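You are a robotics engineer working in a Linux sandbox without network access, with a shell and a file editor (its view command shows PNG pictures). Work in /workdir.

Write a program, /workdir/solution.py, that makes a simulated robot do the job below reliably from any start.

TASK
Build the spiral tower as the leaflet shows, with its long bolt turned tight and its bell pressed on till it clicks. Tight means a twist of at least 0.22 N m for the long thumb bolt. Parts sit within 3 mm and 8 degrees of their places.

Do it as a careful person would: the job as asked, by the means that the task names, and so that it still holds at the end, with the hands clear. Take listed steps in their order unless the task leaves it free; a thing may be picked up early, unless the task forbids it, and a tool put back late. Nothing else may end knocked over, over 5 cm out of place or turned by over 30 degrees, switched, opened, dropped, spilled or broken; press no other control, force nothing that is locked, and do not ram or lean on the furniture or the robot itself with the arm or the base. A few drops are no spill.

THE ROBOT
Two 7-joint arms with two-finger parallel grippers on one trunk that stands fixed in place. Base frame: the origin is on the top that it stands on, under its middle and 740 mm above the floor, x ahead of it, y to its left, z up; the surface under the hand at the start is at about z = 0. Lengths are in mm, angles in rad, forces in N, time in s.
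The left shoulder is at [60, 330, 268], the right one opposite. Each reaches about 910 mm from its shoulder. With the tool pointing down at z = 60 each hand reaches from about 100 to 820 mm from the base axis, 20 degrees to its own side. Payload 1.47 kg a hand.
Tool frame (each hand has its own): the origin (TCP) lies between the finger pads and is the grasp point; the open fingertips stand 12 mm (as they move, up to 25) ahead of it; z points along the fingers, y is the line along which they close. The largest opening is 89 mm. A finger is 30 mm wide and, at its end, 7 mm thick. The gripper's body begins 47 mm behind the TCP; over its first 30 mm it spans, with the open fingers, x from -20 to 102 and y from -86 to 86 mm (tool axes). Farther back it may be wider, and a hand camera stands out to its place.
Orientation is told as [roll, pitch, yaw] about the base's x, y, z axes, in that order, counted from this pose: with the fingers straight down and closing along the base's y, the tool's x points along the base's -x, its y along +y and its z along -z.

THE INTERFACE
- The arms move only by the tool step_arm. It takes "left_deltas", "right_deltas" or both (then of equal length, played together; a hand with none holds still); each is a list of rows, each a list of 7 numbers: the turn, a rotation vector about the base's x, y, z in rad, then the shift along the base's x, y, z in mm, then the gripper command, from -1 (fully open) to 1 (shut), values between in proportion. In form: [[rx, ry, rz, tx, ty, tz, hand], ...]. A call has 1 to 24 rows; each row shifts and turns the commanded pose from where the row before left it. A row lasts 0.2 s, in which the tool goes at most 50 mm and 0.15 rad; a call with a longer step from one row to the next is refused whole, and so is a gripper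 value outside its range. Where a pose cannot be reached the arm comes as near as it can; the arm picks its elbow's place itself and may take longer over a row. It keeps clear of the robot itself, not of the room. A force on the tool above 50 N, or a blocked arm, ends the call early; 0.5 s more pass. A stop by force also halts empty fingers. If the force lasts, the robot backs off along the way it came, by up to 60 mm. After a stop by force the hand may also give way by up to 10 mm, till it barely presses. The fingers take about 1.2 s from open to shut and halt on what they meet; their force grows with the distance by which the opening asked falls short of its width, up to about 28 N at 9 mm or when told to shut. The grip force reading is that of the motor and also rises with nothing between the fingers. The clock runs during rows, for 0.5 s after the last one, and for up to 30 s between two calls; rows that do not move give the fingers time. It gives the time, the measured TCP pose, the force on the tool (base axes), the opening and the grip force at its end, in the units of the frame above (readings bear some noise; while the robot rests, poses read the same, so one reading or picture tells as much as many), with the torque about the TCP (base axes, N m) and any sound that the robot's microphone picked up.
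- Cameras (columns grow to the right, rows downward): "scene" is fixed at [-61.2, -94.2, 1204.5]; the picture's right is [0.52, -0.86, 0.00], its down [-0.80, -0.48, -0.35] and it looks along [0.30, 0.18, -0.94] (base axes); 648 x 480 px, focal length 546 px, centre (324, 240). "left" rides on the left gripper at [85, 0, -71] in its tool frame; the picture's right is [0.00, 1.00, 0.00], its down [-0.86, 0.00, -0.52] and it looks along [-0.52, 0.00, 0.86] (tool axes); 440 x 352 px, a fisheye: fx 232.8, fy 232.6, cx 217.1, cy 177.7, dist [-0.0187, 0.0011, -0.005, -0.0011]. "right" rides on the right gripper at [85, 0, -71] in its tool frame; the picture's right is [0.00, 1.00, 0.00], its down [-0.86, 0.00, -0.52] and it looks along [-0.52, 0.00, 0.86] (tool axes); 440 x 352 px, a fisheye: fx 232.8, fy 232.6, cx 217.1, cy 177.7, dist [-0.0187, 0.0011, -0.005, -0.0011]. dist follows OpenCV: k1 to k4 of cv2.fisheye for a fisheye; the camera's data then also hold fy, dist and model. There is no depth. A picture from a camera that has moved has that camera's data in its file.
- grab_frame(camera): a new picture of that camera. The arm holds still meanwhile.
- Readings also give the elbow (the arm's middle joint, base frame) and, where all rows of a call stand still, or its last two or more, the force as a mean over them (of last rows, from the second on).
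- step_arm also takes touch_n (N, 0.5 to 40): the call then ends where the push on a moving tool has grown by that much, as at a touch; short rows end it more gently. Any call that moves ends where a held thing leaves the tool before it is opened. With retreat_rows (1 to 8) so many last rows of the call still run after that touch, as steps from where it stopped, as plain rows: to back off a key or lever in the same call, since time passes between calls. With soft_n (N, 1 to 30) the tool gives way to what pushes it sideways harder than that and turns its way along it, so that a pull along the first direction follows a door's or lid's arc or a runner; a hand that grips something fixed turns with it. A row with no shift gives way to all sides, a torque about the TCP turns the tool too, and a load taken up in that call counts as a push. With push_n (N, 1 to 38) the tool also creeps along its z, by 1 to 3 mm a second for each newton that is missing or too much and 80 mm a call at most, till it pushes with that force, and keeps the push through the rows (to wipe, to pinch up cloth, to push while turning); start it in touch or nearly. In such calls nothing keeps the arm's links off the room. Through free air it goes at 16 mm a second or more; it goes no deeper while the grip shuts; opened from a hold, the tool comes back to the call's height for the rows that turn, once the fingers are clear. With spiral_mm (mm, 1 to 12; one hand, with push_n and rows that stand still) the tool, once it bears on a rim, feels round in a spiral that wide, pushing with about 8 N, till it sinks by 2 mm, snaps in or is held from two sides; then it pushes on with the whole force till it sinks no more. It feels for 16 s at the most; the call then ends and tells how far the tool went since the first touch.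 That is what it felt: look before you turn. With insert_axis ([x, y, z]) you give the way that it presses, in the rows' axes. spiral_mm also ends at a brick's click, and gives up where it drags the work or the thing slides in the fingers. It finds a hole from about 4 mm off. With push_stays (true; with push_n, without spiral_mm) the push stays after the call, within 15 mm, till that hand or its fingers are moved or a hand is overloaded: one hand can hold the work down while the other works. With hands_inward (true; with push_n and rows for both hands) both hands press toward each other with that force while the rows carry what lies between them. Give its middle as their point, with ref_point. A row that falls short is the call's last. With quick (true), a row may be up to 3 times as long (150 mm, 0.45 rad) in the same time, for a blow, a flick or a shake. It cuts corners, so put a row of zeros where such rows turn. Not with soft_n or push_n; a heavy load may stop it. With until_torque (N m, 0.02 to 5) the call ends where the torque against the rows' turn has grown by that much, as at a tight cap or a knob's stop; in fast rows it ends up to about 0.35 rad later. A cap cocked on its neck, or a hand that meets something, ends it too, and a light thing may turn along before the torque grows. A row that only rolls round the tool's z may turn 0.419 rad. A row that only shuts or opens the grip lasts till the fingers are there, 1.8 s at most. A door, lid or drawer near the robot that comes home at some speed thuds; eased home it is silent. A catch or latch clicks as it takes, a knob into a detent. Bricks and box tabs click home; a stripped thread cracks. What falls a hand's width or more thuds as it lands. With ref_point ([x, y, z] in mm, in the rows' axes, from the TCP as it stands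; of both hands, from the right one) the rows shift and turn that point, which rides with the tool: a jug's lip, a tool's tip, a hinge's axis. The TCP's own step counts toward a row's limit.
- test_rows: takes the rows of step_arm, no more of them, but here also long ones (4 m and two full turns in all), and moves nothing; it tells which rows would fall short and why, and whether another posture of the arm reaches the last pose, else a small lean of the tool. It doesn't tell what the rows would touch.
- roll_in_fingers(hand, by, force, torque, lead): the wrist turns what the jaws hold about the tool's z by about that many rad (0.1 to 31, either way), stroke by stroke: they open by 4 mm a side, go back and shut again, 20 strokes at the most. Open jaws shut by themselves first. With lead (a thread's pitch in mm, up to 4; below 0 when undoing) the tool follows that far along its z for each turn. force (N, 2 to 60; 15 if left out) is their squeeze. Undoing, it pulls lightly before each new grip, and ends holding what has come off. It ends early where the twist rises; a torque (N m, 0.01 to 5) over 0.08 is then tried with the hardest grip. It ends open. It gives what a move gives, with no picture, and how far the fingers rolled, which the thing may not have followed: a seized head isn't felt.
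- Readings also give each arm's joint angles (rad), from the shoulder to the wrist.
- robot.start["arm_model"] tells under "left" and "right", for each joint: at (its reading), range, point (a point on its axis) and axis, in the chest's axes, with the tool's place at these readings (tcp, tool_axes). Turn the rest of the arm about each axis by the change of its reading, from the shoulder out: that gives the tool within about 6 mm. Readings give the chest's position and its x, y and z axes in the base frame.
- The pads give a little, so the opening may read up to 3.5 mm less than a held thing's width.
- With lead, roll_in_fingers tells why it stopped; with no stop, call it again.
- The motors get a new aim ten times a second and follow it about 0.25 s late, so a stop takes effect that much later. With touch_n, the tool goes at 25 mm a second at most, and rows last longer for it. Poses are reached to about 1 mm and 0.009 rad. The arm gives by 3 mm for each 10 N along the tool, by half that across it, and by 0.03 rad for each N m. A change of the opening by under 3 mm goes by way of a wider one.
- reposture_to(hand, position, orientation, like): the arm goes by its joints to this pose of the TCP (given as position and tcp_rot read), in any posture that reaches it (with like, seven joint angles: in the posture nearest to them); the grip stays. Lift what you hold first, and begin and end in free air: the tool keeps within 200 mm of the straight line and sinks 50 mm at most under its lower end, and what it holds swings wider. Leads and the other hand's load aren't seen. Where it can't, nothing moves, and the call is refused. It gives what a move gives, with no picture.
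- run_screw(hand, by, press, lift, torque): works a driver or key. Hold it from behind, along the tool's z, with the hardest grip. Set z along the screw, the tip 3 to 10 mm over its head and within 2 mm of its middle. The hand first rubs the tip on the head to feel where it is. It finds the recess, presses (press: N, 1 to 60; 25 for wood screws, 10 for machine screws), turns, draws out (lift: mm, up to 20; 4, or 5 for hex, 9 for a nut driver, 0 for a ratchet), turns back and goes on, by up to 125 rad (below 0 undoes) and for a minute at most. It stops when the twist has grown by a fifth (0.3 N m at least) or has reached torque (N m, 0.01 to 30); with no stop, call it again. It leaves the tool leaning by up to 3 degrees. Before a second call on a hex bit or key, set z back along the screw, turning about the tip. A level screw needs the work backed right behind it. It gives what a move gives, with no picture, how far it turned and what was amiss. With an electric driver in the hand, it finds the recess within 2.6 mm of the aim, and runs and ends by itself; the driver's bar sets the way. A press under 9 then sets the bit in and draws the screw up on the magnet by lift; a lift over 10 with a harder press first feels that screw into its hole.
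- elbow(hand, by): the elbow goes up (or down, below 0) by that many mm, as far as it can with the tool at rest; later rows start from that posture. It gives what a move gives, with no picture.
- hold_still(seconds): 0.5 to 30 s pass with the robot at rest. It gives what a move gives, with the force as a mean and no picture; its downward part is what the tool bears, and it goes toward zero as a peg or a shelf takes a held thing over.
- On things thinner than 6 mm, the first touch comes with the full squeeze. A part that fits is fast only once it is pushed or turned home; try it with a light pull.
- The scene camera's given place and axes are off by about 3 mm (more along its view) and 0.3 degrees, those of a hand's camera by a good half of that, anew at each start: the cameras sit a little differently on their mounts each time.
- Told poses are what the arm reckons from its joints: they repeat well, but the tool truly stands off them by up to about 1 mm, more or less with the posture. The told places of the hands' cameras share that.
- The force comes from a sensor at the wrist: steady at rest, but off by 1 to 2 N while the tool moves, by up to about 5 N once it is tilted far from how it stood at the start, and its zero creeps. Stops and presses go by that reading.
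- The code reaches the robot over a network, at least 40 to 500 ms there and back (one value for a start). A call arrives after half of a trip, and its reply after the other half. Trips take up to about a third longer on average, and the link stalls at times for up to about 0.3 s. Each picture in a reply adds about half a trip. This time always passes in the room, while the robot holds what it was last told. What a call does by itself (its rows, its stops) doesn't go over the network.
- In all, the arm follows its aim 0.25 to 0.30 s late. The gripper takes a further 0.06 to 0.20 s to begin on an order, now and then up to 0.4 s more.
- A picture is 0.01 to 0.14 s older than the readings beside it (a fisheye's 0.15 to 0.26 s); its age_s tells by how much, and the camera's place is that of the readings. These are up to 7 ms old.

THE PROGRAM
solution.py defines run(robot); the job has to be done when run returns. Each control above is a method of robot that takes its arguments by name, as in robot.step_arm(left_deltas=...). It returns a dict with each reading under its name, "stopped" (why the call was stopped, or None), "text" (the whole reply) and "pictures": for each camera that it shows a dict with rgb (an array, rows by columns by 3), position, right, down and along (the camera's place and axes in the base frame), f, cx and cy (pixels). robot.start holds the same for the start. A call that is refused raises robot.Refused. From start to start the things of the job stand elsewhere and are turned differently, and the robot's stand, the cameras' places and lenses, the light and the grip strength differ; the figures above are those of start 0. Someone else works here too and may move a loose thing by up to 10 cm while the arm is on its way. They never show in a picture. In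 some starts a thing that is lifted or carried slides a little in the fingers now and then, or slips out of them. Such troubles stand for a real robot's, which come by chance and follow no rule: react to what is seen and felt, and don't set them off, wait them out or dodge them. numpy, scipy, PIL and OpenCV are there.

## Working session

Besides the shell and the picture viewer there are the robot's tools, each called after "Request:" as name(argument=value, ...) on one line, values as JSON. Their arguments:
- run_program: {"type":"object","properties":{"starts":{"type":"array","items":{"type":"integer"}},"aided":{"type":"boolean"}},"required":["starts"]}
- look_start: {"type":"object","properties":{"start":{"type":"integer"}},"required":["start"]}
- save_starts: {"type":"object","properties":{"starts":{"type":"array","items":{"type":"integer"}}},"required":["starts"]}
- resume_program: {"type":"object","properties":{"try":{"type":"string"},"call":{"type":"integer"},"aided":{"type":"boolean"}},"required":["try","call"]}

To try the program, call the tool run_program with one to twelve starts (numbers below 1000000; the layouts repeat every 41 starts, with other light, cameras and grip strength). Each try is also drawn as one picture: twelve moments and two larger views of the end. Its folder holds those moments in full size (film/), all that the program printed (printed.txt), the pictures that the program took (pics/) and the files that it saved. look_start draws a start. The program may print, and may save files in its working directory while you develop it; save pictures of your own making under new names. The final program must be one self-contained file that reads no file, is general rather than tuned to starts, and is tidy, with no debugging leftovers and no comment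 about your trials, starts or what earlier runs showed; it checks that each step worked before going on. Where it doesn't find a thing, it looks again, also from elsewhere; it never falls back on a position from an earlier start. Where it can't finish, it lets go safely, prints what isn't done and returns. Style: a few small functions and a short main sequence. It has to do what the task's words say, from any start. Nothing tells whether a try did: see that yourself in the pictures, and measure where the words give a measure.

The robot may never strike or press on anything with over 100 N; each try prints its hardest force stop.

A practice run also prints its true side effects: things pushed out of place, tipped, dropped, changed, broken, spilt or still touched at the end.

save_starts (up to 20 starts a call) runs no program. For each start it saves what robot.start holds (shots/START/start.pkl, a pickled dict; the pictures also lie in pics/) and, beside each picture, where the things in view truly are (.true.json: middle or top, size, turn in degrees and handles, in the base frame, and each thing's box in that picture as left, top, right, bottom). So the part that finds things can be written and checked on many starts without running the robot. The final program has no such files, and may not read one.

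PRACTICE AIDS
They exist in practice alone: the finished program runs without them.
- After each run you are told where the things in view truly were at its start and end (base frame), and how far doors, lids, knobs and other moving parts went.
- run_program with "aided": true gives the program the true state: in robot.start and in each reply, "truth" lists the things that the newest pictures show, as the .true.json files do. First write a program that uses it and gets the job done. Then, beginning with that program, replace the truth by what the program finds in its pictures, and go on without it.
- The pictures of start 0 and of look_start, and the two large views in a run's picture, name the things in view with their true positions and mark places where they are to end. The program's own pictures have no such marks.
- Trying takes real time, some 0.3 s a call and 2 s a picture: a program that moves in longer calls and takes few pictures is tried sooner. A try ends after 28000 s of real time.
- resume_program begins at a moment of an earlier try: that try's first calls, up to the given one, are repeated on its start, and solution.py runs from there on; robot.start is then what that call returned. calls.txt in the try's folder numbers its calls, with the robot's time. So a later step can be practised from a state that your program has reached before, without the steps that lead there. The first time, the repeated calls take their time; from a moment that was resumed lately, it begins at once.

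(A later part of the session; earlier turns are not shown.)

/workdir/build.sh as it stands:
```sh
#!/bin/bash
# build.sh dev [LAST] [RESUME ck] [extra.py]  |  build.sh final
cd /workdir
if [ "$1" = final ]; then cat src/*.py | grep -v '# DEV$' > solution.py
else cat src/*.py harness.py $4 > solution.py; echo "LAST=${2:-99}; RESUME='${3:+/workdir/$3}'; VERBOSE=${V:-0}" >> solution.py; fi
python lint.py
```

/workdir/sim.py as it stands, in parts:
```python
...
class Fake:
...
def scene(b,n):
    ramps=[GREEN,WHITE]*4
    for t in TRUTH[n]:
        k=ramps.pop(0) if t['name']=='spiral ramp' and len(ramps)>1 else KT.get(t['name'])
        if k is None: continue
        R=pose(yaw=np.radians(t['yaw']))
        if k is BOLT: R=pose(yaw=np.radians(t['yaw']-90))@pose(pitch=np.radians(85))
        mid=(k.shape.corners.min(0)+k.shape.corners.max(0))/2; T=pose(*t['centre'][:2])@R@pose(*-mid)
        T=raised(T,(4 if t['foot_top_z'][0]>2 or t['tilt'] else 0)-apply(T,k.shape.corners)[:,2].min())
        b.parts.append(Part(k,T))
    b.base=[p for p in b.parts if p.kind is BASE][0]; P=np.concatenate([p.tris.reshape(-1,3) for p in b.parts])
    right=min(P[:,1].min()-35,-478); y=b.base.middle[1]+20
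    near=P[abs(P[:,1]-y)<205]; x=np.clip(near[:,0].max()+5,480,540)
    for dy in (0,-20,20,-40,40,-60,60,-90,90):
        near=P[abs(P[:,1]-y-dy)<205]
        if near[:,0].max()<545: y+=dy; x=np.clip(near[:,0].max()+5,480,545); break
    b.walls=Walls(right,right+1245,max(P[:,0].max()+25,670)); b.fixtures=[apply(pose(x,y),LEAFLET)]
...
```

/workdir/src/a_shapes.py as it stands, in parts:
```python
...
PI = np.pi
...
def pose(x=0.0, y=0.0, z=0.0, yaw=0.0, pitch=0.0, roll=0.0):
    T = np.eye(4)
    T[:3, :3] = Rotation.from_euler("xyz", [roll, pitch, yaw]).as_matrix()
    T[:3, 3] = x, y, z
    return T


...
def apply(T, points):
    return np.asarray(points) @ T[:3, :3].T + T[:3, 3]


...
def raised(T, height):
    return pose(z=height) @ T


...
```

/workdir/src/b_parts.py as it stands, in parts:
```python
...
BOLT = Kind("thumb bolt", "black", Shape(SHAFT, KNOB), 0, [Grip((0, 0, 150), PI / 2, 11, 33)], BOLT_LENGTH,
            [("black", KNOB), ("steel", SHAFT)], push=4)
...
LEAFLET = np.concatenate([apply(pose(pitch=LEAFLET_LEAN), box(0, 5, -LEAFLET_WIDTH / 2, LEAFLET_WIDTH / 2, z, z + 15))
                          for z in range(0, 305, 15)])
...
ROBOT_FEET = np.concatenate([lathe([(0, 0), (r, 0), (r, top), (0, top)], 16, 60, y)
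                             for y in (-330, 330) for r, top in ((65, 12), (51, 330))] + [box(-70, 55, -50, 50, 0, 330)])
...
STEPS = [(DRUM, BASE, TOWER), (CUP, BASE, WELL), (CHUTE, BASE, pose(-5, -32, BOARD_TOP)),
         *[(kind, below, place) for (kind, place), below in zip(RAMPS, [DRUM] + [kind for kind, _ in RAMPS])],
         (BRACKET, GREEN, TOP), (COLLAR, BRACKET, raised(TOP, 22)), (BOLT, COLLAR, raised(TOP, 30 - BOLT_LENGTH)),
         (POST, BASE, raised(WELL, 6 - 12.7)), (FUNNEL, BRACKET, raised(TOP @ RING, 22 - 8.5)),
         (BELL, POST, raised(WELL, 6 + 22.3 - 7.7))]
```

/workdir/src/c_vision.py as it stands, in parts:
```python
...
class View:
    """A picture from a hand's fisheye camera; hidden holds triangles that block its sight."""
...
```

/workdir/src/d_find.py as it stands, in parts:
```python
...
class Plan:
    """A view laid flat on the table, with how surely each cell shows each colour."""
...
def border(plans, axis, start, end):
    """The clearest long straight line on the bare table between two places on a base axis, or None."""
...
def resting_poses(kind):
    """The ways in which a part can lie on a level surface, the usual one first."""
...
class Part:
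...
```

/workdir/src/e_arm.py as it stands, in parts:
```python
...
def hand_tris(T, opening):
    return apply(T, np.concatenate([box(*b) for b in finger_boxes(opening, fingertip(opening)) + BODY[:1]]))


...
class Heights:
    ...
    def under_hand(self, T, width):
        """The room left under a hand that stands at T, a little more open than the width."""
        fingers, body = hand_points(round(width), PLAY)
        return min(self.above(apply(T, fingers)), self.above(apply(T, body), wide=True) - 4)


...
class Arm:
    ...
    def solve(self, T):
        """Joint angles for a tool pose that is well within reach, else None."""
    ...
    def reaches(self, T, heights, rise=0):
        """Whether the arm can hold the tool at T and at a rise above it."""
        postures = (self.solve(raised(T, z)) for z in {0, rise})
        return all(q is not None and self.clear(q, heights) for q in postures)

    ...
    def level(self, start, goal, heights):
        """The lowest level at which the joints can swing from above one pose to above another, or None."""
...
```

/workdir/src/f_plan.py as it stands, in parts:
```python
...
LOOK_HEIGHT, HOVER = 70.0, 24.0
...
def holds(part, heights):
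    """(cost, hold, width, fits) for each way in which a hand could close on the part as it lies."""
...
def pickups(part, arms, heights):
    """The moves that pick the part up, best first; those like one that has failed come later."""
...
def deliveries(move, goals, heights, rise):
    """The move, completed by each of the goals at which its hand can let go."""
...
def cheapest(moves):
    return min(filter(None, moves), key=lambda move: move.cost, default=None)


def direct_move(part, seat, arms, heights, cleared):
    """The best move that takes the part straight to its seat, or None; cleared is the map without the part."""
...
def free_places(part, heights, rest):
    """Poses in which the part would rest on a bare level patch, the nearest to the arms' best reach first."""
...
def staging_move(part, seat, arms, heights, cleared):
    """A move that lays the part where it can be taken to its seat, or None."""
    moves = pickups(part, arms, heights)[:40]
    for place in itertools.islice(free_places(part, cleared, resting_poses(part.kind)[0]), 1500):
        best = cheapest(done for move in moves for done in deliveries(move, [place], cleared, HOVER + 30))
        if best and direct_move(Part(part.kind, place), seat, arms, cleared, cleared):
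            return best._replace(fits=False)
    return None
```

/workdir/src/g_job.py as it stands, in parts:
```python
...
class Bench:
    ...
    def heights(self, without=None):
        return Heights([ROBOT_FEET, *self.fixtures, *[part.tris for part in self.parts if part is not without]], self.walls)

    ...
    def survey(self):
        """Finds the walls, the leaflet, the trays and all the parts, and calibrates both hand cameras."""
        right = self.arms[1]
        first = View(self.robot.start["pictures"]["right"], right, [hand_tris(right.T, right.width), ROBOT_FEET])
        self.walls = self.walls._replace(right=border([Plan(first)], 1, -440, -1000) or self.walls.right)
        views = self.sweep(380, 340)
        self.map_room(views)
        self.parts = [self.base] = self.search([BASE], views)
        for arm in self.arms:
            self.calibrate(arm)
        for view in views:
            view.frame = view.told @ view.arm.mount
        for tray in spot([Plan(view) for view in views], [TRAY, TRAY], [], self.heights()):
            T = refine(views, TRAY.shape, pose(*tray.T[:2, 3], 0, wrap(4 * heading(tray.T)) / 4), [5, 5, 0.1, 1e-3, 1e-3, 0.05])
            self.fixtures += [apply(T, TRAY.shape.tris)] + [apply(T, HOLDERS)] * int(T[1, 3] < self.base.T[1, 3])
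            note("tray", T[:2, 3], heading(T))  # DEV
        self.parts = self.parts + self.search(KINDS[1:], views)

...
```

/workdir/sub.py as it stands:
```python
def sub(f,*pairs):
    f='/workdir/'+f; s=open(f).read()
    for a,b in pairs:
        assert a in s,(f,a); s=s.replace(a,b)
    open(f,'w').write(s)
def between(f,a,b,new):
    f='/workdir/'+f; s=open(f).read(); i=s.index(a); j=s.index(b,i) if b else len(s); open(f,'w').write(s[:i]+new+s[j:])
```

```bash
cd /workdir && kill -- -$(cat /tmp/bash_jobs.1000/18b85a52e1a1/pid); cat > tmp/e3.py <<'E'
from sim import *
for n in (3,5,7,11,15,4):
    r=Fake(n); b=Bench(r); scene(b,n); h=b.heights()
    print(n,np.array(b.walls),[(a.T[:3,3].round(),a.q.round(1),a.level(a.T,a.home,h)) for a in b.arms])
for n in (0,4,7):
    r=Fake(n); b=Bench(r); scene(b,n); h=b.heights(); p=[p for p in b.parts if p.kind is BOLT][0]
    print(n,p.T[:3,3],apply(p.T,[0,0,150]),[(round(c,1),f,(p.T@ho)[:3,2].round(1)) for c,ho,w,f in holds(p,h)])
    print([(m.arm.side,m.fits,round(m.cost,1)) for m in pickups(p,b.arms,h)])
E
OMP_NUM_THREADS=1 timeout 200 python tmp/e3.py
```

```text
3 [-783.25  461.75  670.  ] [(array([462., -24., 271.]), array([ 0.5,  0.2,  0.2,  1.7, -0. ,  1.3, -2.4]), np.float64(271.2)), (array([ 187., -710.,  327.]), array([-1.2, -0.3, -0. ,  2. , -0. ,  1.4,  1.9]), None)]
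5 [-800.05  444.95  670.  ] [(array([388., -53., 301.]), array([ 0.8,  0.1,  0.1,  1.7, -0. ,  1.3, -2.3]), np.float64(301.3)), (array([ 186., -710.,  297.]), array([-1.2, -0.3, -0. ,  2.1, -0. ,  1.3,  1.9]), None)]
7 [-478  767  670] [(array([418., 197., 276.]), array([ 0.9, -0.4, -0.5,  2.2, -0.2,  1.3, -2.6]), np.float64(275.8)), (array([ 435., -158.,  285.]), array([ 1.4, -0.4, -0.9,  2.1, -0.3,  1.3, -2.5]), np.float64(494.8))]
11 [-523.07  721.93  670.  ] [(array([389.,  39., 282.]), array([ 0.7, -0.1,  0. ,  2. ,  0. ,  1.2, -2.4]), np.float64(282.1)), (array([ 414., -478.,  327.]), array([-1.1, -0.4,  0.6,  2.1,  0.2,  1.4,  2.5]), None)]
15 [-747.83  497.17  670.  ] [(array([384., -76., 300.]), array([ 0.8,  0.1,  0.1,  1.7, -0. ,  1.3, -2.2]), np.float64(300.3)), (array([  69., -730.,  323.]), array([-1.5, -0.3, -0. ,  2. , -0. ,  1.4,  1.6]), None)]
4 [-491.97  753.03  670.  ] [(array([426., 182., 287.]), array([ 0.7, -0.3, -0.3,  2.2, -0.1,  1.3, -2.7]), np.float64(286.7)), (array([ 426., -181.,  303.]), array([ 1. , -0.3, -0.5,  2.1, -0.2,  1.3, -2.6]), np.float64(303.4))]
0 [ 504.64 -397.02    6.92] [ 535.71 -543.18   20.  ] []
[]
4 [ 254.3  -226.      6.92] [ 403.73 -226.     20.  ] [(np.float64(3.7), np.True_, array([-0.8,  0. , -0.6])), (np.float64(3.3), np.True_, array([-0.6,  0. , -0.8])), (np.float64(2.1), np.False_, array([-0.4,  0. , -0.9])), (np.float64(1.1), np.False_, array([-0.2,  0. , -1. ])), (np.float64(1.0), np.False_, array([ 0.1,  0. , -1. ])), (np.float64(3.3), np.False_, array([-0.6, -0. , -0.8])), (np.float64(2.1), np.False_, array([-0.4, -0. , -0.9])), (np.float64(1.1), np.False_, array([-0.2, -0. , -1. ])), (np.float64(1.0), np.False_, array([ 0.1, -0. , -1. ]))]
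[('right', np.False_, np.float64(1.8)), ('right', np.False_, np.float64(1.9)), ('left', np.False_, np.float64(2.0)), ('left', np.False_, np.float64(2.0)), ('left', np.False_, np.float64(2.1)), ('left', np.False_, np.float64(2.2)), ('right', np.False_, np.float64(2.4)), ('right', np.False_, np.float64(2.9)), ('right', np.False_, np.float64(4.1))]
7 [ 467.67 -265.74    6.92] [ 603.1  -328.89   20.  ] []
[]
```

```bash
cd /workdir && cat > tmp/e3.py <<'E'
from sim import *
n=4
r=Fake(n); b=Bench(r); scene(b,n)
for k,_,pl in STEPS[:12]:
    p=[p for p in b.parts if p.kind is k and not p.seated][0]; p.T,p.seated=b.base.T@pl,True
p=[p for p in b.parts if p.kind is BOLT][0]; h=b.heights(); c=b.heights(without=p); seat=b.base.T@STEPS[12][2]; print(seat[:3,3])
for co,ho,w,f in holds(p,h):
    if f:
        print(ho[:3,3],ho[:3,2])
        for a in b.arms:
            print(a.side,[ (int(a.solve(T) is not None),int(a.solve(raised(T,165)) is not None),int(a.reaches(T,c,165)),int(c.under_hand(T,33))) for T in [seat@pose(yaw=i*PI/4)@ho for i in range(8)]])
t0=time.time(); k=0
for place in itertools.islice(free_places(p,c,resting_poses(BOLT)[0]),0,24):
    q=Part(BOLT,place); print(apply(place,[0,0,150]).round(),place[:2,2].round(1),[int(f) for _,_,_,f in holds(q,c)].count(1),[m.arm.side for m in pickups(q,b.arms,c) if m.fits])
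print(time.time()-t0)
E
OMP_NUM_THREADS=1 timeout 200 python tmp/e3.py
```

```text
[317.42 125.89  18.5 ]
[ -7.74   0.   161.05] [ 0.57  0.   -0.82]
left [(1, 1, 1, -1), (1, 1, 1, 1), (1, 1, 1, 16), (0, 1, 0, 25), (1, 1, 1, 6), (1, 1, 1, -1), (1, 1, 1, 17), (1, 1, 1, 20)]
right [(1, 1, 1, -1), (1, 0, 0, 1), (1, 0, 0, 16), (1, 1, 1, 25), (1, 1, 1, 6), (1, 1, 1, -1), (1, 1, 1, 17), (1, 1, 1, 20)]
[ -9.54   0.   159.54] [ 0.71  0.   -0.71]
left [(1, 1, 1, -1), (1, 1, 1, -1), (1, 1, 1, 19), (0, 1, 0, 23), (1, 1, 1, 4), (1, 1, 1, -1), (1, 1, 1, 13), (1, 1, 1, 20)]
right [(1, 1, 1, -1), (0, 0, 0, -1), (0, 0, 0, 19), (1, 1, 1, 23), (1, 1, 1, 4), (0, 1, 0, -1), (0, 1, 0, 13), (1, 1, 1, 20)]
[438.  -0.  16.] [ 1. -0.] 0 []
[421.  41.  16.] [0.7 0.7] 2 ['left', 'left']
[322.   0.  16.] [-1.  0.] 0 []
[339. -41.  16.] [-0.7 -0.7] 2 ['left', 'left']
[438. -28.  16.] [ 1. -0.] 0 []
[421.  13.  16.] [0.7 0.7] 2 ['left', 'left']
[380.  30.  16.] [0. 1.] 0 []
[339.  13.  16.] [-0.7  0.7] 0 []
[322. -28.  16.] [-1.  0.] 2 []
[339. -69.  16.] [-0.7 -0.7] 2 ['left', 'left']
[421. -69.  16.] [ 0.7 -0.7] 2 ['right', 'right']
[438. -56.  16.] [ 1. -0.] 0 []
[421. -15.  16.] [0.7 0.7] 2 ['left', 'left']
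[380.   2.  16.] [0. 1.] 0 []
[339. -15.  16.] [-0.7  0.7] 0 []
[322. -56.  16.] [-1.  0.] 2 []
[339. -97.  16.] [-0.7 -0.7] 2 ['left', 'left']
[ 380. -114.   16.] [-0. -1.] 2 ['left']
[421. -97.  16.] [ 0.7 -0.7] 2 ['right', 'right']
[438. -84.  16.] [ 1. -0.] 1 ['right', 'left']
[421. -43.  16.] [0.7 0.7] 2 ['left', 'left']
[380. -26.  16.] [0. 1.] 0 []
[339. -43.  16.] [-0.7  0.7] 0 []
[322. -84.  16.] [-1.  0.] 2 []
0.3531663417816162
```

```bash
cd /workdir && cat > tmp/e3.py <<'E'
from sim import *
n=4
r=Fake(n); b=Bench(r); scene(b,n)
for k,_,pl in STEPS[:12]:
    p=[p for p in b.parts if p.kind is k and not p.seated][0]; p.T,p.seated=b.base.T@pl,True
p=[p for p in b.parts if p.kind is BOLT][0]; h=b.heights(); c=b.heights(without=p); seat=b.base.T@STEPS[12][2]
ms=pickups(p,b.arms,h); print(p.T.round(2))
for place in itertools.islice(free_places(p,c,resting_poses(BOLT)[0]),1,2):
    print(place.round(2))
    for m in ms: print(m.arm.reaches(place@m.hold,c,54),c.under_hand(place@m.hold,33),(place@m.hold)[:3,3])
    print(direct_move(Part(BOLT,place),seat,b.arms,c,c))
print(len(resting_poses(BOLT)))
E
OMP_NUM_THREADS=1 timeout 200 python tmp/e3.py
```

```text
[[   0.09    0.      1.    254.3 ]
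 [   0.      1.      0.   -226.  ]
 [  -1.      0.      0.09    6.92]
 [   0.      0.      0.      1.  ]]
[[ -0.06   0.71   0.7  315.42]
 [ -0.06  -0.71   0.7  -64.58]
 [  1.     0.     0.09   2.55]
 [  0.     0.     0.     1.  ]]
False -275.7946788318884 [421.91  41.91   2.61]
False -274.2783387545967 [424.34  44.34   3.38]
False -275.7946788318884 [421.91  41.91   2.61]
False -275.7946788318884 [421.91  41.91   2.61]
False -274.2783387545967 [424.34  44.34   3.38]
False -274.2783387545967 [424.34  44.34   3.38]
False -275.7946788318884 [421.91  41.91   2.61]
False -298.6488471577072 [426.54  46.54   5.02]
False -308.3338813342403 [428.87  48.87   3.51]
Move(cost=np.float64(3.437828763009397), arm=<dev.Arm object at 0x7f3c0b33e210>, hold=array([[  0.71,  -0.  ,  -0.71,  11.74],
       [ -0.  ,  -1.  ,   0.  ,   0.  ],
       [ -0.71,   0.  ,  -0.71, 159.74],
       [  0.  ,   0.  ,   0.  ,   1.  ]]), width=33, fits=np.True_, goal=array([[  0.81,   0.59,   0.  , 317.42],
       [ -0.59,   0.81,   0.  , 125.89],
       [  0.  ,   0.  ,   1.  ,  18.5 ],
       [  0.  ,   0.  ,   0.  ,   1.  ]]))
3
```

```bash
cd /workdir && python - <<'E'
from sub import *
between('src/f_plan.py','    moves = pickups(part, arms, heights)[:40]',None,'''    moves = pickups(part, arms, heights)[:40]
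    places = itertools.islice(free_places(part, cleared, resting_poses(part.kind)[0]), 1500 * bool(moves))
    options = (cheapest(done for move in moves for done in deliveries(move, [place], cleared, HOVER + 30)) for place in places)
    for move in itertools.islice(filter(None, options), 100):
        if direct_move(Part(part.kind, move.goal), seat, arms, cleared, cleared):
            return move._replace(fits=False)
    return None
''')
sub('sim.py',("R=pose(yaw=np.radians(t['yaw']-90))@pose(pitch=np.radians(85))","R=pose(yaw=np.radians(t['yaw']-90))@pose(pitch=np.radians(85))@pose(yaw=PI)"),
("right=min(P[:,1].min()-35,-478);","right=border([Plan(View(b.robot.start['pictures']['right'],b.arms[1],[hand_tris(b.arms[1].T,89),ROBOT_FEET]))],1,-440,-1000); print('wall',right,P[:,1].min().round(),b.arms[1].T[:3,3].round(),end=' '); right=right or -470;"))
E
cat > tmp/e3.py <<'E'
from sim import *
for n in range(31):
    r=Fake(n); b=Bench(r); print(n,end=' '); scene(b,n); b.parts=[]; b.fixtures=[apply(pose(475, y), LEAFLET) for y in (-220, 0, 220)]; b.walls=b.walls._replace(front=665); h=b.heights()
    print([a.level(a.T,a.home,h) is not None for a in b.arms], b.arms[0].T[:3,3].round())
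E
OMP_NUM_THREADS=1 timeout 500 python tmp/e3.py
```

```text
0 wall -580.0 -555.0 [ 460. -431.  301.] [True, True] [460.  47. 255.]
1 wall -828.0 -778.0 [ 376. -488.  354.] [True, True] [462. -14. 288.]
2 wall -632.0 -580.0 [ 424. -324.  297.] [True, True] [463.  -4. 334.]
3 wall -828.0 -748.0 [ 187. -710.  327.] [True, True] [462. -24. 271.]
4 wall -520.0 -457.0 [ 426. -181.  303.] [True, True] [426. 182. 287.]
5 wall -828.0 -765.0 [ 186. -710.  297.] [True, True] [388. -53. 301.]
6 wall -676.0 -559.0 [ 430. -412.  254.] [True, True] [461. -35. 224.]
7 wall -530.0 -437.0 [ 435. -158.  285.] [True, True] [418. 197. 276.]
8 wall -628.0 -588.0 [ 418. -486.  265.] [True, True] [390. -29. 331.]
9 wall -674.0 -607.0 [ 300. -452.  307.] [True, True] [458. -68. 255.]
10 wall -778.0 -720.0 [ 153. -609.  354.] [True, True] [462. -21. 348.]
11 wall -628.0 -488.0 [ 414. -478.  327.] [True, True] [389.  39. 282.]
12 wall -828.0 -727.0 [  69. -730.  354.] [True, True] [387. -60. 294.]
13 wall -528.0 -467.0 [ 364. -145.  329.] [True, True] [352. 172. 353.]
14 wall -474.0 -424.0 [ 407. -221.  297.] [True, True] [378. 104. 324.]
15 wall -830.0 -713.0 [  69. -730.  323.] [True, True] [384. -76. 300.]
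16 wall -628.0 -562.0 [ 341. -513.  291.] [True, True] [462. -24. 309.]
17 wall -678.0 -605.0 [ 413. -517.  312.] [True, True] [462. -27. 258.]
18 wall -678.0 -614.0 [ 381. -504.  288.] [True, True] [460. -54. 257.]
19 wall -726.0 -637.0 [ 361. -438.  353.] [True, True] [495.   4. 274.]
20 wall -726.0 -662.0 [ 370. -535.  254.] [True, True] [387. -62. 302.]
21 wall -680.0 -604.0 [ 374. -520.  301.] [True, True] [389. -41. 322.]
22 wall -520.0 -465.0 [ 364. -144.  318.] [True, True] [359. 157. 318.]
23 wall -624.0 -576.0 [ 474. -388.  252.] [True, True] [513.  -6. 280.]
24 wall -570.0 -533.0 [ 409. -217.  326.] [True, True] [370. 128. 344.]
25 wall -570.0 -513.0 [ 358. -161.  342.] [True, True] [442. 135. 268.]
26 wall -522.0 -448.0 [ 376. -271.  295.] [True, True] [451. 102. 259.]
27 wall -832.0 -768.0 [  68. -731.  317.] [True, True] [464.  -3. 296.]
28 wall -476.0 -403.0 [ 375. -113.  323.] [True, True] [348. 178. 334.]
29 wall -524.0 -482.0 [ 432. -168.  261.] [True, True] [452. 197. 279.]
30 wall -520.0 -484.0 [ 388. -254.  288.] [True, True] [444. 132. 249.]
```

```bash
cd /workdir && python - <<'E'
from sub import *
sub('src/g_job.py',("border([Plan(first)], 1, -440, -1000) or self.walls.right)","border([Plan(first)], 1, -440, -1000) or min(-470, right.T[1, 3] - 100))"))
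E
./build.sh dev
```

```text
(no output)
```

Request:
run_program(starts=[2,14,25,12])

```text
start 2: the program ran to its end; ended at 400 s after 294 calls; force stops 0; side effects: none; picture: runs/013_start2/film.png
truly, at the start (base frame, mm): spiral tower base middle [343.0, -33.0, 14.0], turned 88.0 degrees; foot drum middle [177.0, -74.0, 15.0], turned 125.0 degrees; catch cup middle [420.0, -543.0, 8.0], turned -110.0 degrees; run-out chute middle [384.0, -205.0, 21.0], turned 102.0 degrees; spiral ramp middle [170.0, 35.0, 11.0], turned 81.0 degrees; spiral ramp middle [381.0, 422.0, 15.0], turned 101.0 degrees; spiral ramp middle [184.0, -196.0, 14.0], turned -167.0 degrees; spiral ramp middle [442.0, 275.0, 15.0], turned -5.0 degrees; spiral ramp middle [522.0, 477.0, 14.0], turned 26.0 degrees; spiral ramp middle [256.0, 426.0, 15.0], turned -3.0 degrees; spiral ramp middle [345.0, 280.0, 15.0], turned -6.0 degrees; funnel bracket middle [477.0, -284.0, 15.0], turned -147.0 degrees; brass collar middle [564.0, -289.0, 4.0], turned -98.0 degrees; ball funnel middle [475.0, -31.0, 16.0], turned -141.0 degrees; bell post middle [448.0, -464.0, 22.0], turned 72.0 degrees; long thumb bolt middle [307.0, -503.0, 11.0], turned 168.0 degrees
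truly, at the end (base frame, mm): spiral tower base middle [343.0, -33.0, 14.0], turned 88.0 degrees; foot drum middle [329.0, -73.0, 37.0], turned 89.0 degrees; catch cup middle [376.0, 27.0, 30.0], turned -35.0 degrees; run-out chute middle [375.0, -38.0, 39.0], turned 89.0 degrees; spiral ramp middle [329.0, -90.0, 57.0], turned 89.0 degrees; spiral ramp middle [330.0, -55.0, 93.0], turned -90.0 degrees; spiral ramp middle [330.0, -90.0, 81.0], turned 90.0 degrees; spiral ramp middle [330.0, -55.0, 69.0], turned -91.0 degrees; spiral ramp middle [522.0, 477.0, 14.0], turned 26.0 degrees; spiral ramp middle [256.0, 426.0, 15.0], turned -3.0 degrees; spiral ramp middle [329.0, -125.0, 91.0], turned 96.0 degrees; funnel bracket middle [477.0, -284.0, 15.0], turned -147.0 degrees; brass collar middle [564.0, -289.0, 4.0], turned -98.0 degrees; ball funnel middle [475.0, -31.0, 16.0], turned -141.0 degrees; bell post middle [448.0, -464.0, 22.0], turned 72.0 degrees; long thumb bolt middle [307.0, -503.0, 11.0], turned 168.0 degrees
FAILED step 7 Trouble('no grip suits the green ramp')

start 14: the program ran to its end; ended at 796 s after 547 calls; force stops 0; side effects: none; picture: runs/013_start14/film.png
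truly, at the start (base frame, mm): spiral tower base middle [276.0, 156.0, 14.0], turned -83.0 degrees; foot drum middle [241.0, -57.0, 19.0], turned 23.0 degrees; catch cup middle [118.0, 33.0, 8.0], turned 43.0 degrees; run-out chute middle [558.0, -269.0, 17.0], turned -46.0 degrees; spiral ramp middle [204.0, 369.0, 15.0], turned 3.0 degrees; spiral ramp middle [338.0, 570.0, 16.0], turned -42.0 degrees; spiral ramp middle [267.0, -387.0, 11.0], turned 75.0 degrees; spiral ramp middle [398.0, 372.0, 15.0], turned -1.0 degrees; spiral ramp middle [549.0, 516.0, 11.0], turned -152.0 degrees; spiral ramp middle [180.0, 551.0, 16.0], turned 9.0 degrees; spiral ramp middle [301.0, 371.0, 15.0], turned -2.0 degrees; funnel bracket middle [221.0, -150.0, 15.0], turned 8.0 degrees; brass collar middle [431.0, -255.0, 8.0], turned -93.0 degrees; ball funnel middle [421.0, 167.0, 16.0], turned -65.0 degrees; bell post middle [192.0, -272.0, 26.0], turned -58.0 degrees; long thumb bolt middle [579.0, -186.0, 9.0], turned 99.0 degrees
truly, at the end (base frame, mm): spiral tower base middle [276.0, 156.0, 14.0], turned -83.0 degrees; catch cup middle [251.0, 92.0, 30.0], turned 127.0 degrees; run-out chute middle [244.0, 157.0, 39.0], turned -81.0 degrees; spiral ramp middle [282.0, 215.0, 81.0], turned -83.0 degrees; spiral ramp middle [286.0, 179.0, 116.0], turned 97.0 degrees; spiral ramp middle [282.0, 214.0, 128.0], turned -83.0 degrees; spiral ramp middle [286.0, 180.0, 69.0], turned 97.0 degrees; spiral ramp middle [282.0, 215.0, 105.0], turned -83.0 degrees; spiral ramp middle [287.0, 180.0, 93.0], turned 97.0 degrees; spiral ramp middle [282.0, 215.0, 57.0], turned -83.0 degrees; funnel bracket middle [302.0, 210.0, 140.0], turned -83.0 degrees; brass collar middle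 [286.0, 198.0, 155.0], turned -76.0 degrees; ball funnel middle [421.0, 167.0, 16.0], turned -65.0 degrees; bell post middle [194.0, -275.0, 26.0], turned -58.0 degrees; long thumb bolt middle [579.0, -186.0, 9.0], turned 99.0 degrees; brass bell middle [338.0, -126.0, 18.0], turned 55.0 degrees
FAILED step 12 Trouble('no grip suits the thumb bolt')

start 25: the program ran to its end; ended at 573 s after 430 calls; force stops 0; side effects: none; picture: runs/013_start25/film.png
truly, at the start (base frame, mm): spiral tower base middle [298.0, 76.0, 14.0], turned -166.0 degrees; foot drum middle [191.0, -285.0, 15.0], turned 149.0 degrees; catch cup middle [270.0, -479.0, 8.0], turned 147.0 degrees; run-out chute middle [477.0, -29.0, 17.0], turned 30.0 degrees; spiral ramp middle [248.0, 292.0, 15.0], turned 97.0 degrees; spiral ramp middle [344.0, 446.0, 15.0], turned 2.0 degrees; spiral ramp middle [333.0, -144.0, 16.0], turned -73.0 degrees; spiral ramp middle [455.0, 314.0, 15.0], turned 4.0 degrees; spiral ramp middle [441.0, 454.0, 15.0], turned 7.0 degrees; spiral ramp middle [170.0, 436.0, 12.0], turned -74.0 degrees; spiral ramp middle [359.0, 304.0, 15.0], turned 3.0 degrees; funnel bracket middle [295.0, -354.0, 15.0], turned -59.0 degrees; brass collar middle [425.0, -387.0, 8.0], turned 163.0 degrees; ball funnel middle [475.0, 44.0, 16.0], turned 97.0 degrees; bell post middle [628.0, -274.0, 22.0], turned -68.0 degrees; long thumb bolt middle [403.0, -264.0, 13.0], turned -66.0 degrees
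truly, at the end (base frame, mm): spiral tower base middle [297.0, 75.0, 14.0], turned -166.0 degrees; foot drum middle [339.0, 72.0, 37.0], turned 134.0 degrees; catch cup middle [231.0, 92.0, 30.0], turned -109.0 degrees; run-out chute middle [293.0, 107.0, 39.0], turned -165.0 degrees; spiral ramp middle [356.0, 77.0, 57.0], turned -165.0 degrees; spiral ramp middle [322.0, 68.0, 93.0], turned 15.0 degrees; spiral ramp middle [357.0, 77.0, 81.0], turned -165.0 degrees; spiral ramp middle [322.0, 68.0, 69.0], turned 15.0 degrees; spiral ramp middle [356.0, 78.0, 129.0], turned -164.0 degrees; spiral ramp middle [322.0, 68.0, 117.0], turned 15.0 degrees; spiral ramp middle [356.0, 77.0, 105.0], turned -165.0 degrees; funnel bracket middle [355.0, 58.0, 140.0], turned -164.0 degrees; brass collar middle [425.0, -387.0, 8.0], turned 163.0 degrees; ball funnel middle [475.0, 44.0, 16.0], turned 97.0 degrees; bell post middle [628.0, -274.0, 22.0], turned -68.0 degrees; long thumb bolt middle [403.0, -264.0, 13.0], turned -66.0 degrees
FAILED step 11 Trouble('no grip suits the brass collar')

start 12: the program ran to its end; ended at 618 s after 409 calls; force stops 0; side effects: none; picture: runs/013_start12/film.png
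truly, at the start (base frame, mm): spiral tower base middle [357.0, -172.0, 14.0], turned 3.0 degrees; foot drum middle [180.0, -183.0, 15.0], turned 125.0 degrees; catch cup middle [176.0, -404.0, 8.0], turned 31.0 degrees; run-out chute middle [160.0, -521.0, 17.0], turned -169.0 degrees; spiral ramp middle [179.0, 9.0, 14.0], turned -142.0 degrees; spiral ramp middle [338.0, 183.0, 15.0], turned -2.0 degrees; spiral ramp middle [298.0, -417.0, 15.0], turned -5.0 degrees; spiral ramp middle [440.0, 43.0, 15.0], turned 0.0 degrees; spiral ramp middle [500.0, 258.0, 14.0], turned 26.0 degrees; spiral ramp middle [227.0, 186.0, 15.0], turned 169.0 degrees; spiral ramp middle [343.0, 40.0, 15.0], turned -1.0 degrees; funnel bracket middle [321.0, -710.0, 11.0], turned -125.0 degrees; brass collar middle [473.0, -713.0, 4.0], turned 66.0 degrees; ball funnel middle [623.0, -529.0, 16.0], turned -48.0 degrees; bell post middle [451.0, -334.0, 22.0], turned 28.0 degrees; long thumb bolt middle [238.0, -545.0, 15.0], turned 133.0 degrees
truly, at the end (base frame, mm): spiral tower base middle [353.0, -170.0, 14.0], turned 3.0 degrees; catch cup middle [415.0, -198.0, 30.0], turned 50.0 degrees; run-out chute middle [350.0, -203.0, 39.0], turned 3.0 degrees; spiral ramp middle [295.0, -161.0, 81.0], turned 3.0 degrees; spiral ramp middle [330.0, -158.0, 93.0], turned -176.0 degrees; spiral ramp middle [295.0, -161.0, 105.0], turned 4.0 degrees; spiral ramp middle [330.0, -159.0, 69.0], turned -177.0 degrees; spiral ramp middle [442.0, -8.0, 16.0], turned 10.0 degrees; spiral ramp middle [330.0, -158.0, 117.0], turned -176.0 degrees; spiral ramp middle [295.0, -161.0, 57.0], turned 3.0 degrees; funnel bracket middle [321.0, -710.0, 11.0], turned -125.0 degrees; brass collar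 middle [473.0, -713.0, 4.0], turned 66.0 degrees; ball funnel middle [623.0, -529.0, 16.0], turned -48.0 degrees; bell post middle [451.0, -334.0, 22.0], turned 28.0 degrees; long thumb bolt middle [238.0, -545.0, 15.0], turned 133.0 degrees; brass bell middle [404.0, -468.0, 18.0], turned -122.0 degrees
FAILED step 9 Trouble('no grip suits the green ramp')
```

```bash
cd /workdir; for s in 2 14 25 12; do echo "## $s"; ./lg 013_start$s | grep -e ' insert' -e spiral -e TROUBLE -e refound -e REFUSED -e '  >' -e swing | cut -c1-170 | sed 's/stopped in row \([0-9]*\) (\(left\|right\) hand): the force on the tool changed.* \[\(.*\]\) \[/touch [\3 [/'; done
```

```text
## 2
81 133/174 insert touch [-0.39 -0.02 -0.13  0.    0.   -0.  ] [0.1, -0.3, 0.7]
107 164/215 insert None [ 0.23  0.51 -0.29  0.    0.   -0.01] [-2.6, -3.6, 9.7]
129 190/258 insert stopped in row 10 (right hand): the force on the tool change [ 0.03  0.12  1.13 -0.   -0.    0.  ] [-0.3, -0.5, 1.6]
151 217/307 insert stopped in row 10 (right hand): the force on the tool change [ 0.11 -0.04  0.14  0.    0.01  0.  ] [0.0, -0.4, 1.1]
177 249/362 insert None [ 0.47 -0.52  0.39  0.   -0.    0.  ] [-2.3, 2.3, 8.9]
229 312/462 insert None [ 1.07  0.24  0.41 -0.    0.   -0.  ] [-2.2, -1.3, 10.7]
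258 348/522 insert None [ 0.12 -0.75  0.49  0.01  0.   -0.  ] [-3.8, 4.3, 10.3]
276 376/567   > reposture_to ['stopped (left hand): the held thing left the tool; the commanded pose is now the measured one']
276 376/567 TROUBLE stopped (left hand): the held thing left the tool; the commanded pose is now the measured one
284 388/583 refound green ramp [ 319.55 -147.9    21.97] [ 0.03 -1.    0.  ]
284 388/583 TROUBLE no grip suits the green ramp
286 392/585 TROUBLE no grip suits the green ramp
288 394/587 TROUBLE no grip suits the green ramp
290 396/589 TROUBLE no grip suits the green ramp
292 398/592 TROUBLE no grip suits the green ramp
## 14
77 148/192 insert None [ 0.08  0.05 -0.07 -0.    0.    0.  ] [-2.0, -4.3, 7.7]
131 220/299 insert touch [ 0.28 -0.17 -0.3  -0.   -0.   -0.  ] [-0.1, 0.1, 1.1]
160 259/357 insert touch [ 0.42  0.15  6.87 -0.   -0.    0.  ] [-0.4, -0.3, 0.3]
161 267/377   > step_arm ['the right tool went since the first touch: [-1.9, -1.5, -6.0]', 'stopped in row 2 (right hand): it sank and bears again, or is held from two si
161 267/377 spiral [-1.2  -0.61  0.96  0.    0.   -0.02]
190 304/437 insert touch [ 0.02 -0.08  0.73 -0.    0.   -0.  ] [-0.2, 0.1, 0.8]
215 339/493 insert touch [ 0.72 -0.37  0.75 -0.    0.   -0.  ] [-0.2, -0.1, 0.8]
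267 412/600 insert None [ 1.08 -0.5   0.65 -0.    0.    0.  ] [-2.4, 2.1, 11.6]
295 450/663 insert None [ 0.71 -1.35  0.76 -0.   -0.   -0.  ] [-1.4, 2.4, 10.9]
325 492/725 insert None [ 0.63 -0.61  0.01  0.    0.    0.  ] [-3.1, 0.5, 11.3]
353 531/782 insert None [ 0.29 -0.84  0.28 -0.    0.    0.  ] [-1.0, 1.7, 10.2]
403 603/872 insert None [ 0.05  1.52  0.69 -0.    0.   -0.01] [-2.0, -2.3, 7.1]
405 606/880 TROUBLE the hand fell short
431 639/925 insert None [ 0.75 -0.46  0.26 -0.   -0.    0.  ] [-1.5, 0.1, 8.5]
456 674/965 insert None [ 1.08 -0.12 -0.83  0.    0.    0.  ] [-0.8, 1.0, 6.5]
531 778/1065 insert None [ 0.49 -0.02 -1.65  0.    0.   -0.  ] [0.3, -0.5, 0.1]
535 782/1069 TROUBLE no grip suits the thumb bolt
537 784/1071 TROUBLE no grip suits the thumb bolt
539 787/1073 TROUBLE no grip suits the thumb bolt
541 789/1075 TROUBLE no grip suits the thumb bolt
543 791/1076 TROUBLE no grip suits the thumb bolt
545 794/1078 TROUBLE no grip suits the thumb bolt
## 25
106 167/212 insert touch [ 0.17 -0.18  0.35  0.   -0.    0.  ] [-0.2, -0.2, 0.1]
132 202/265 insert None [ 0.42  0.17  0.06 -0.   -0.   -0.01] [-2.7, -5.7, 11.8]
159 236/321 insert touch [-0.72 -0.62  4.2   0.01  0.    0.  ] [-0.8, 0.2, 0.4]
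160 243/340   > step_arm ['the left tool went since the first touch: [-2.0, -0.6, 0.2]', 'stopped in row 2 (left hand): it sank and bears again, or is held from two sides
160 243/340 spiral [-2.15 -1.06 -0.26  0.   -0.01  0.01]
189 278/393 insert None [ 0.28  0.48  0.25  0.    0.   -0.01] [-1.2, -1.9, 9.2]
217 312/447 insert touch [ 0.59 -0.43  1.09  0.   -0.01 -0.01] [-0.1, -0.2, 0.2]
243 344/503 insert None [ 1.19  0.51  0.28 -0.   -0.01 -0.  ] [-1.4, -3.7, 9.7]
269 376/557 insert None [ 0.88 -0.18  0.16 -0.    0.    0.01] [-2.8, 0.7, 9.7]
294 407/607 insert None [ 0.85 -0.92  0.62 -0.   -0.   -0.  ] [-1.5, 1.2, 9.4]
342 466/696 insert None [ 0.52 -0.62  0.47 -0.    0.    0.01] [-1.8, 1.4, 9.2]
367 495/748 insert None [ 1.65 -1.27 -0.29 -0.    0.   -0.  ] [-1.2, 1.3, 9.3]
414 556/824 insert None [ 0.27  0.12 -0.5   0.   -0.   -0.  ] [-0.8, -1.9, 6.6]
418 559/831 TROUBLE no grip suits the brass collar
420 562/833 TROUBLE no grip suits the brass collar
422 564/835 TROUBLE no grip suits the brass collar
424 566/837 TROUBLE no grip suits the brass collar
426 568/838 TROUBLE no grip suits the brass collar
428 570/841 TROUBLE no grip suits the brass collar
## 12
82 150/191 insert touch [-0.41  0.02  3.57  0.    0.    0.  ] [0.1, 0.1, 0.1]
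83 164/222   > step_arm ['the left tool went since the first touch: [-4.0, 2.0, -0.1]', 'stopped in row 2 (left hand): it sank and bears again, or is held from two sides;
83 164/222 spiral [-4.88  1.59  0.08 -0.01  0.01 -0.  ]
87 168/229 TROUBLE the foot drum does not sit on its seat
115 204/284 insert stopped in row 10 (right hand): the force on the tool change [-0.19  0.1   0.41  0.    0.   -0.  ] [-0.3, -0.3, 1.2]
166 272/385 insert None [ 0.28 -0.18 -0.06 -0.   -0.    0.  ] [-4.5, -1.7, 10.7]
217 343/487 insert None [ 0.34 -0.08  0.63  0.    0.    0.  ] [-1.6, 4.1, 9.0]
244 381/545 insert stopped in row 10 (right hand): the force on the tool change [0.14 0.65 0.63 0.   0.   0.  ] [-0.2, 0.1, 1.0]
269 416/600 insert stopped in row 10 (right hand): the force on the tool change [ 0.55 -0.39  1.15  0.   -0.   -0.  ] [0.3, 0.4, 1.2]
293 450/658 insert None [ 1.32 -0.48 -0.15  0.   -0.01  0.  ] [-1.4, -1.7, 9.0]
319 491/721 insert None [ 0.85 -0.68  1.1  -0.   -0.   -0.01] [-1.3, 2.6, 8.2]
345 527/772 insert None [ 0.6   0.97  0.15  0.   -0.    0.  ] [-2.8, -2.0, 11.7]
367 560/818 insert None [ 1.03  0.07  1.   -0.   -0.    0.  ] [-2.1, -1.5, 10.8]
389 591/852   > reposture_to ['heard: thud']
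390 592/854   > step_arm ['stopped in row 1 (left hand): the held thing left the tool; the commanded pose is now the measured one']
391 592/855 TROUBLE the green ramp has slipped out
399 604/869 refound green ramp [460.19  -3.49  22.81] [ 0.07 -0.08 -0.99]
399 604/869 TROUBLE no grip suits the green ramp
401 608/873 TROUBLE no grip suits the green ramp
403 611/874 TROUBLE no grip suits the green ramp
405 613/876 TROUBLE no grip suits the green ramp
407 615/879 TROUBLE no grip suits the green ramp
```

```bash
cd /workdir; ls; wc -l src/*
```

```text
base_lib.py
build.sh
dev.py
dims.py
explore.py
fitd.py
harness.py
kin.py
kv.py
lg
lint.py
pics
py
runs
shots
sim.py
solution.py
src
start0
sub.py
tmp
truth.pkl
vlib.py
  116 src/a_shapes.py
  125 src/b_parts.py
  151 src/c_vision.py
  227 src/d_find.py
  249 src/e_arm.py
  112 src/f_plan.py
  159 src/g_job.py
  210 src/h_work.py
 1349 total
```

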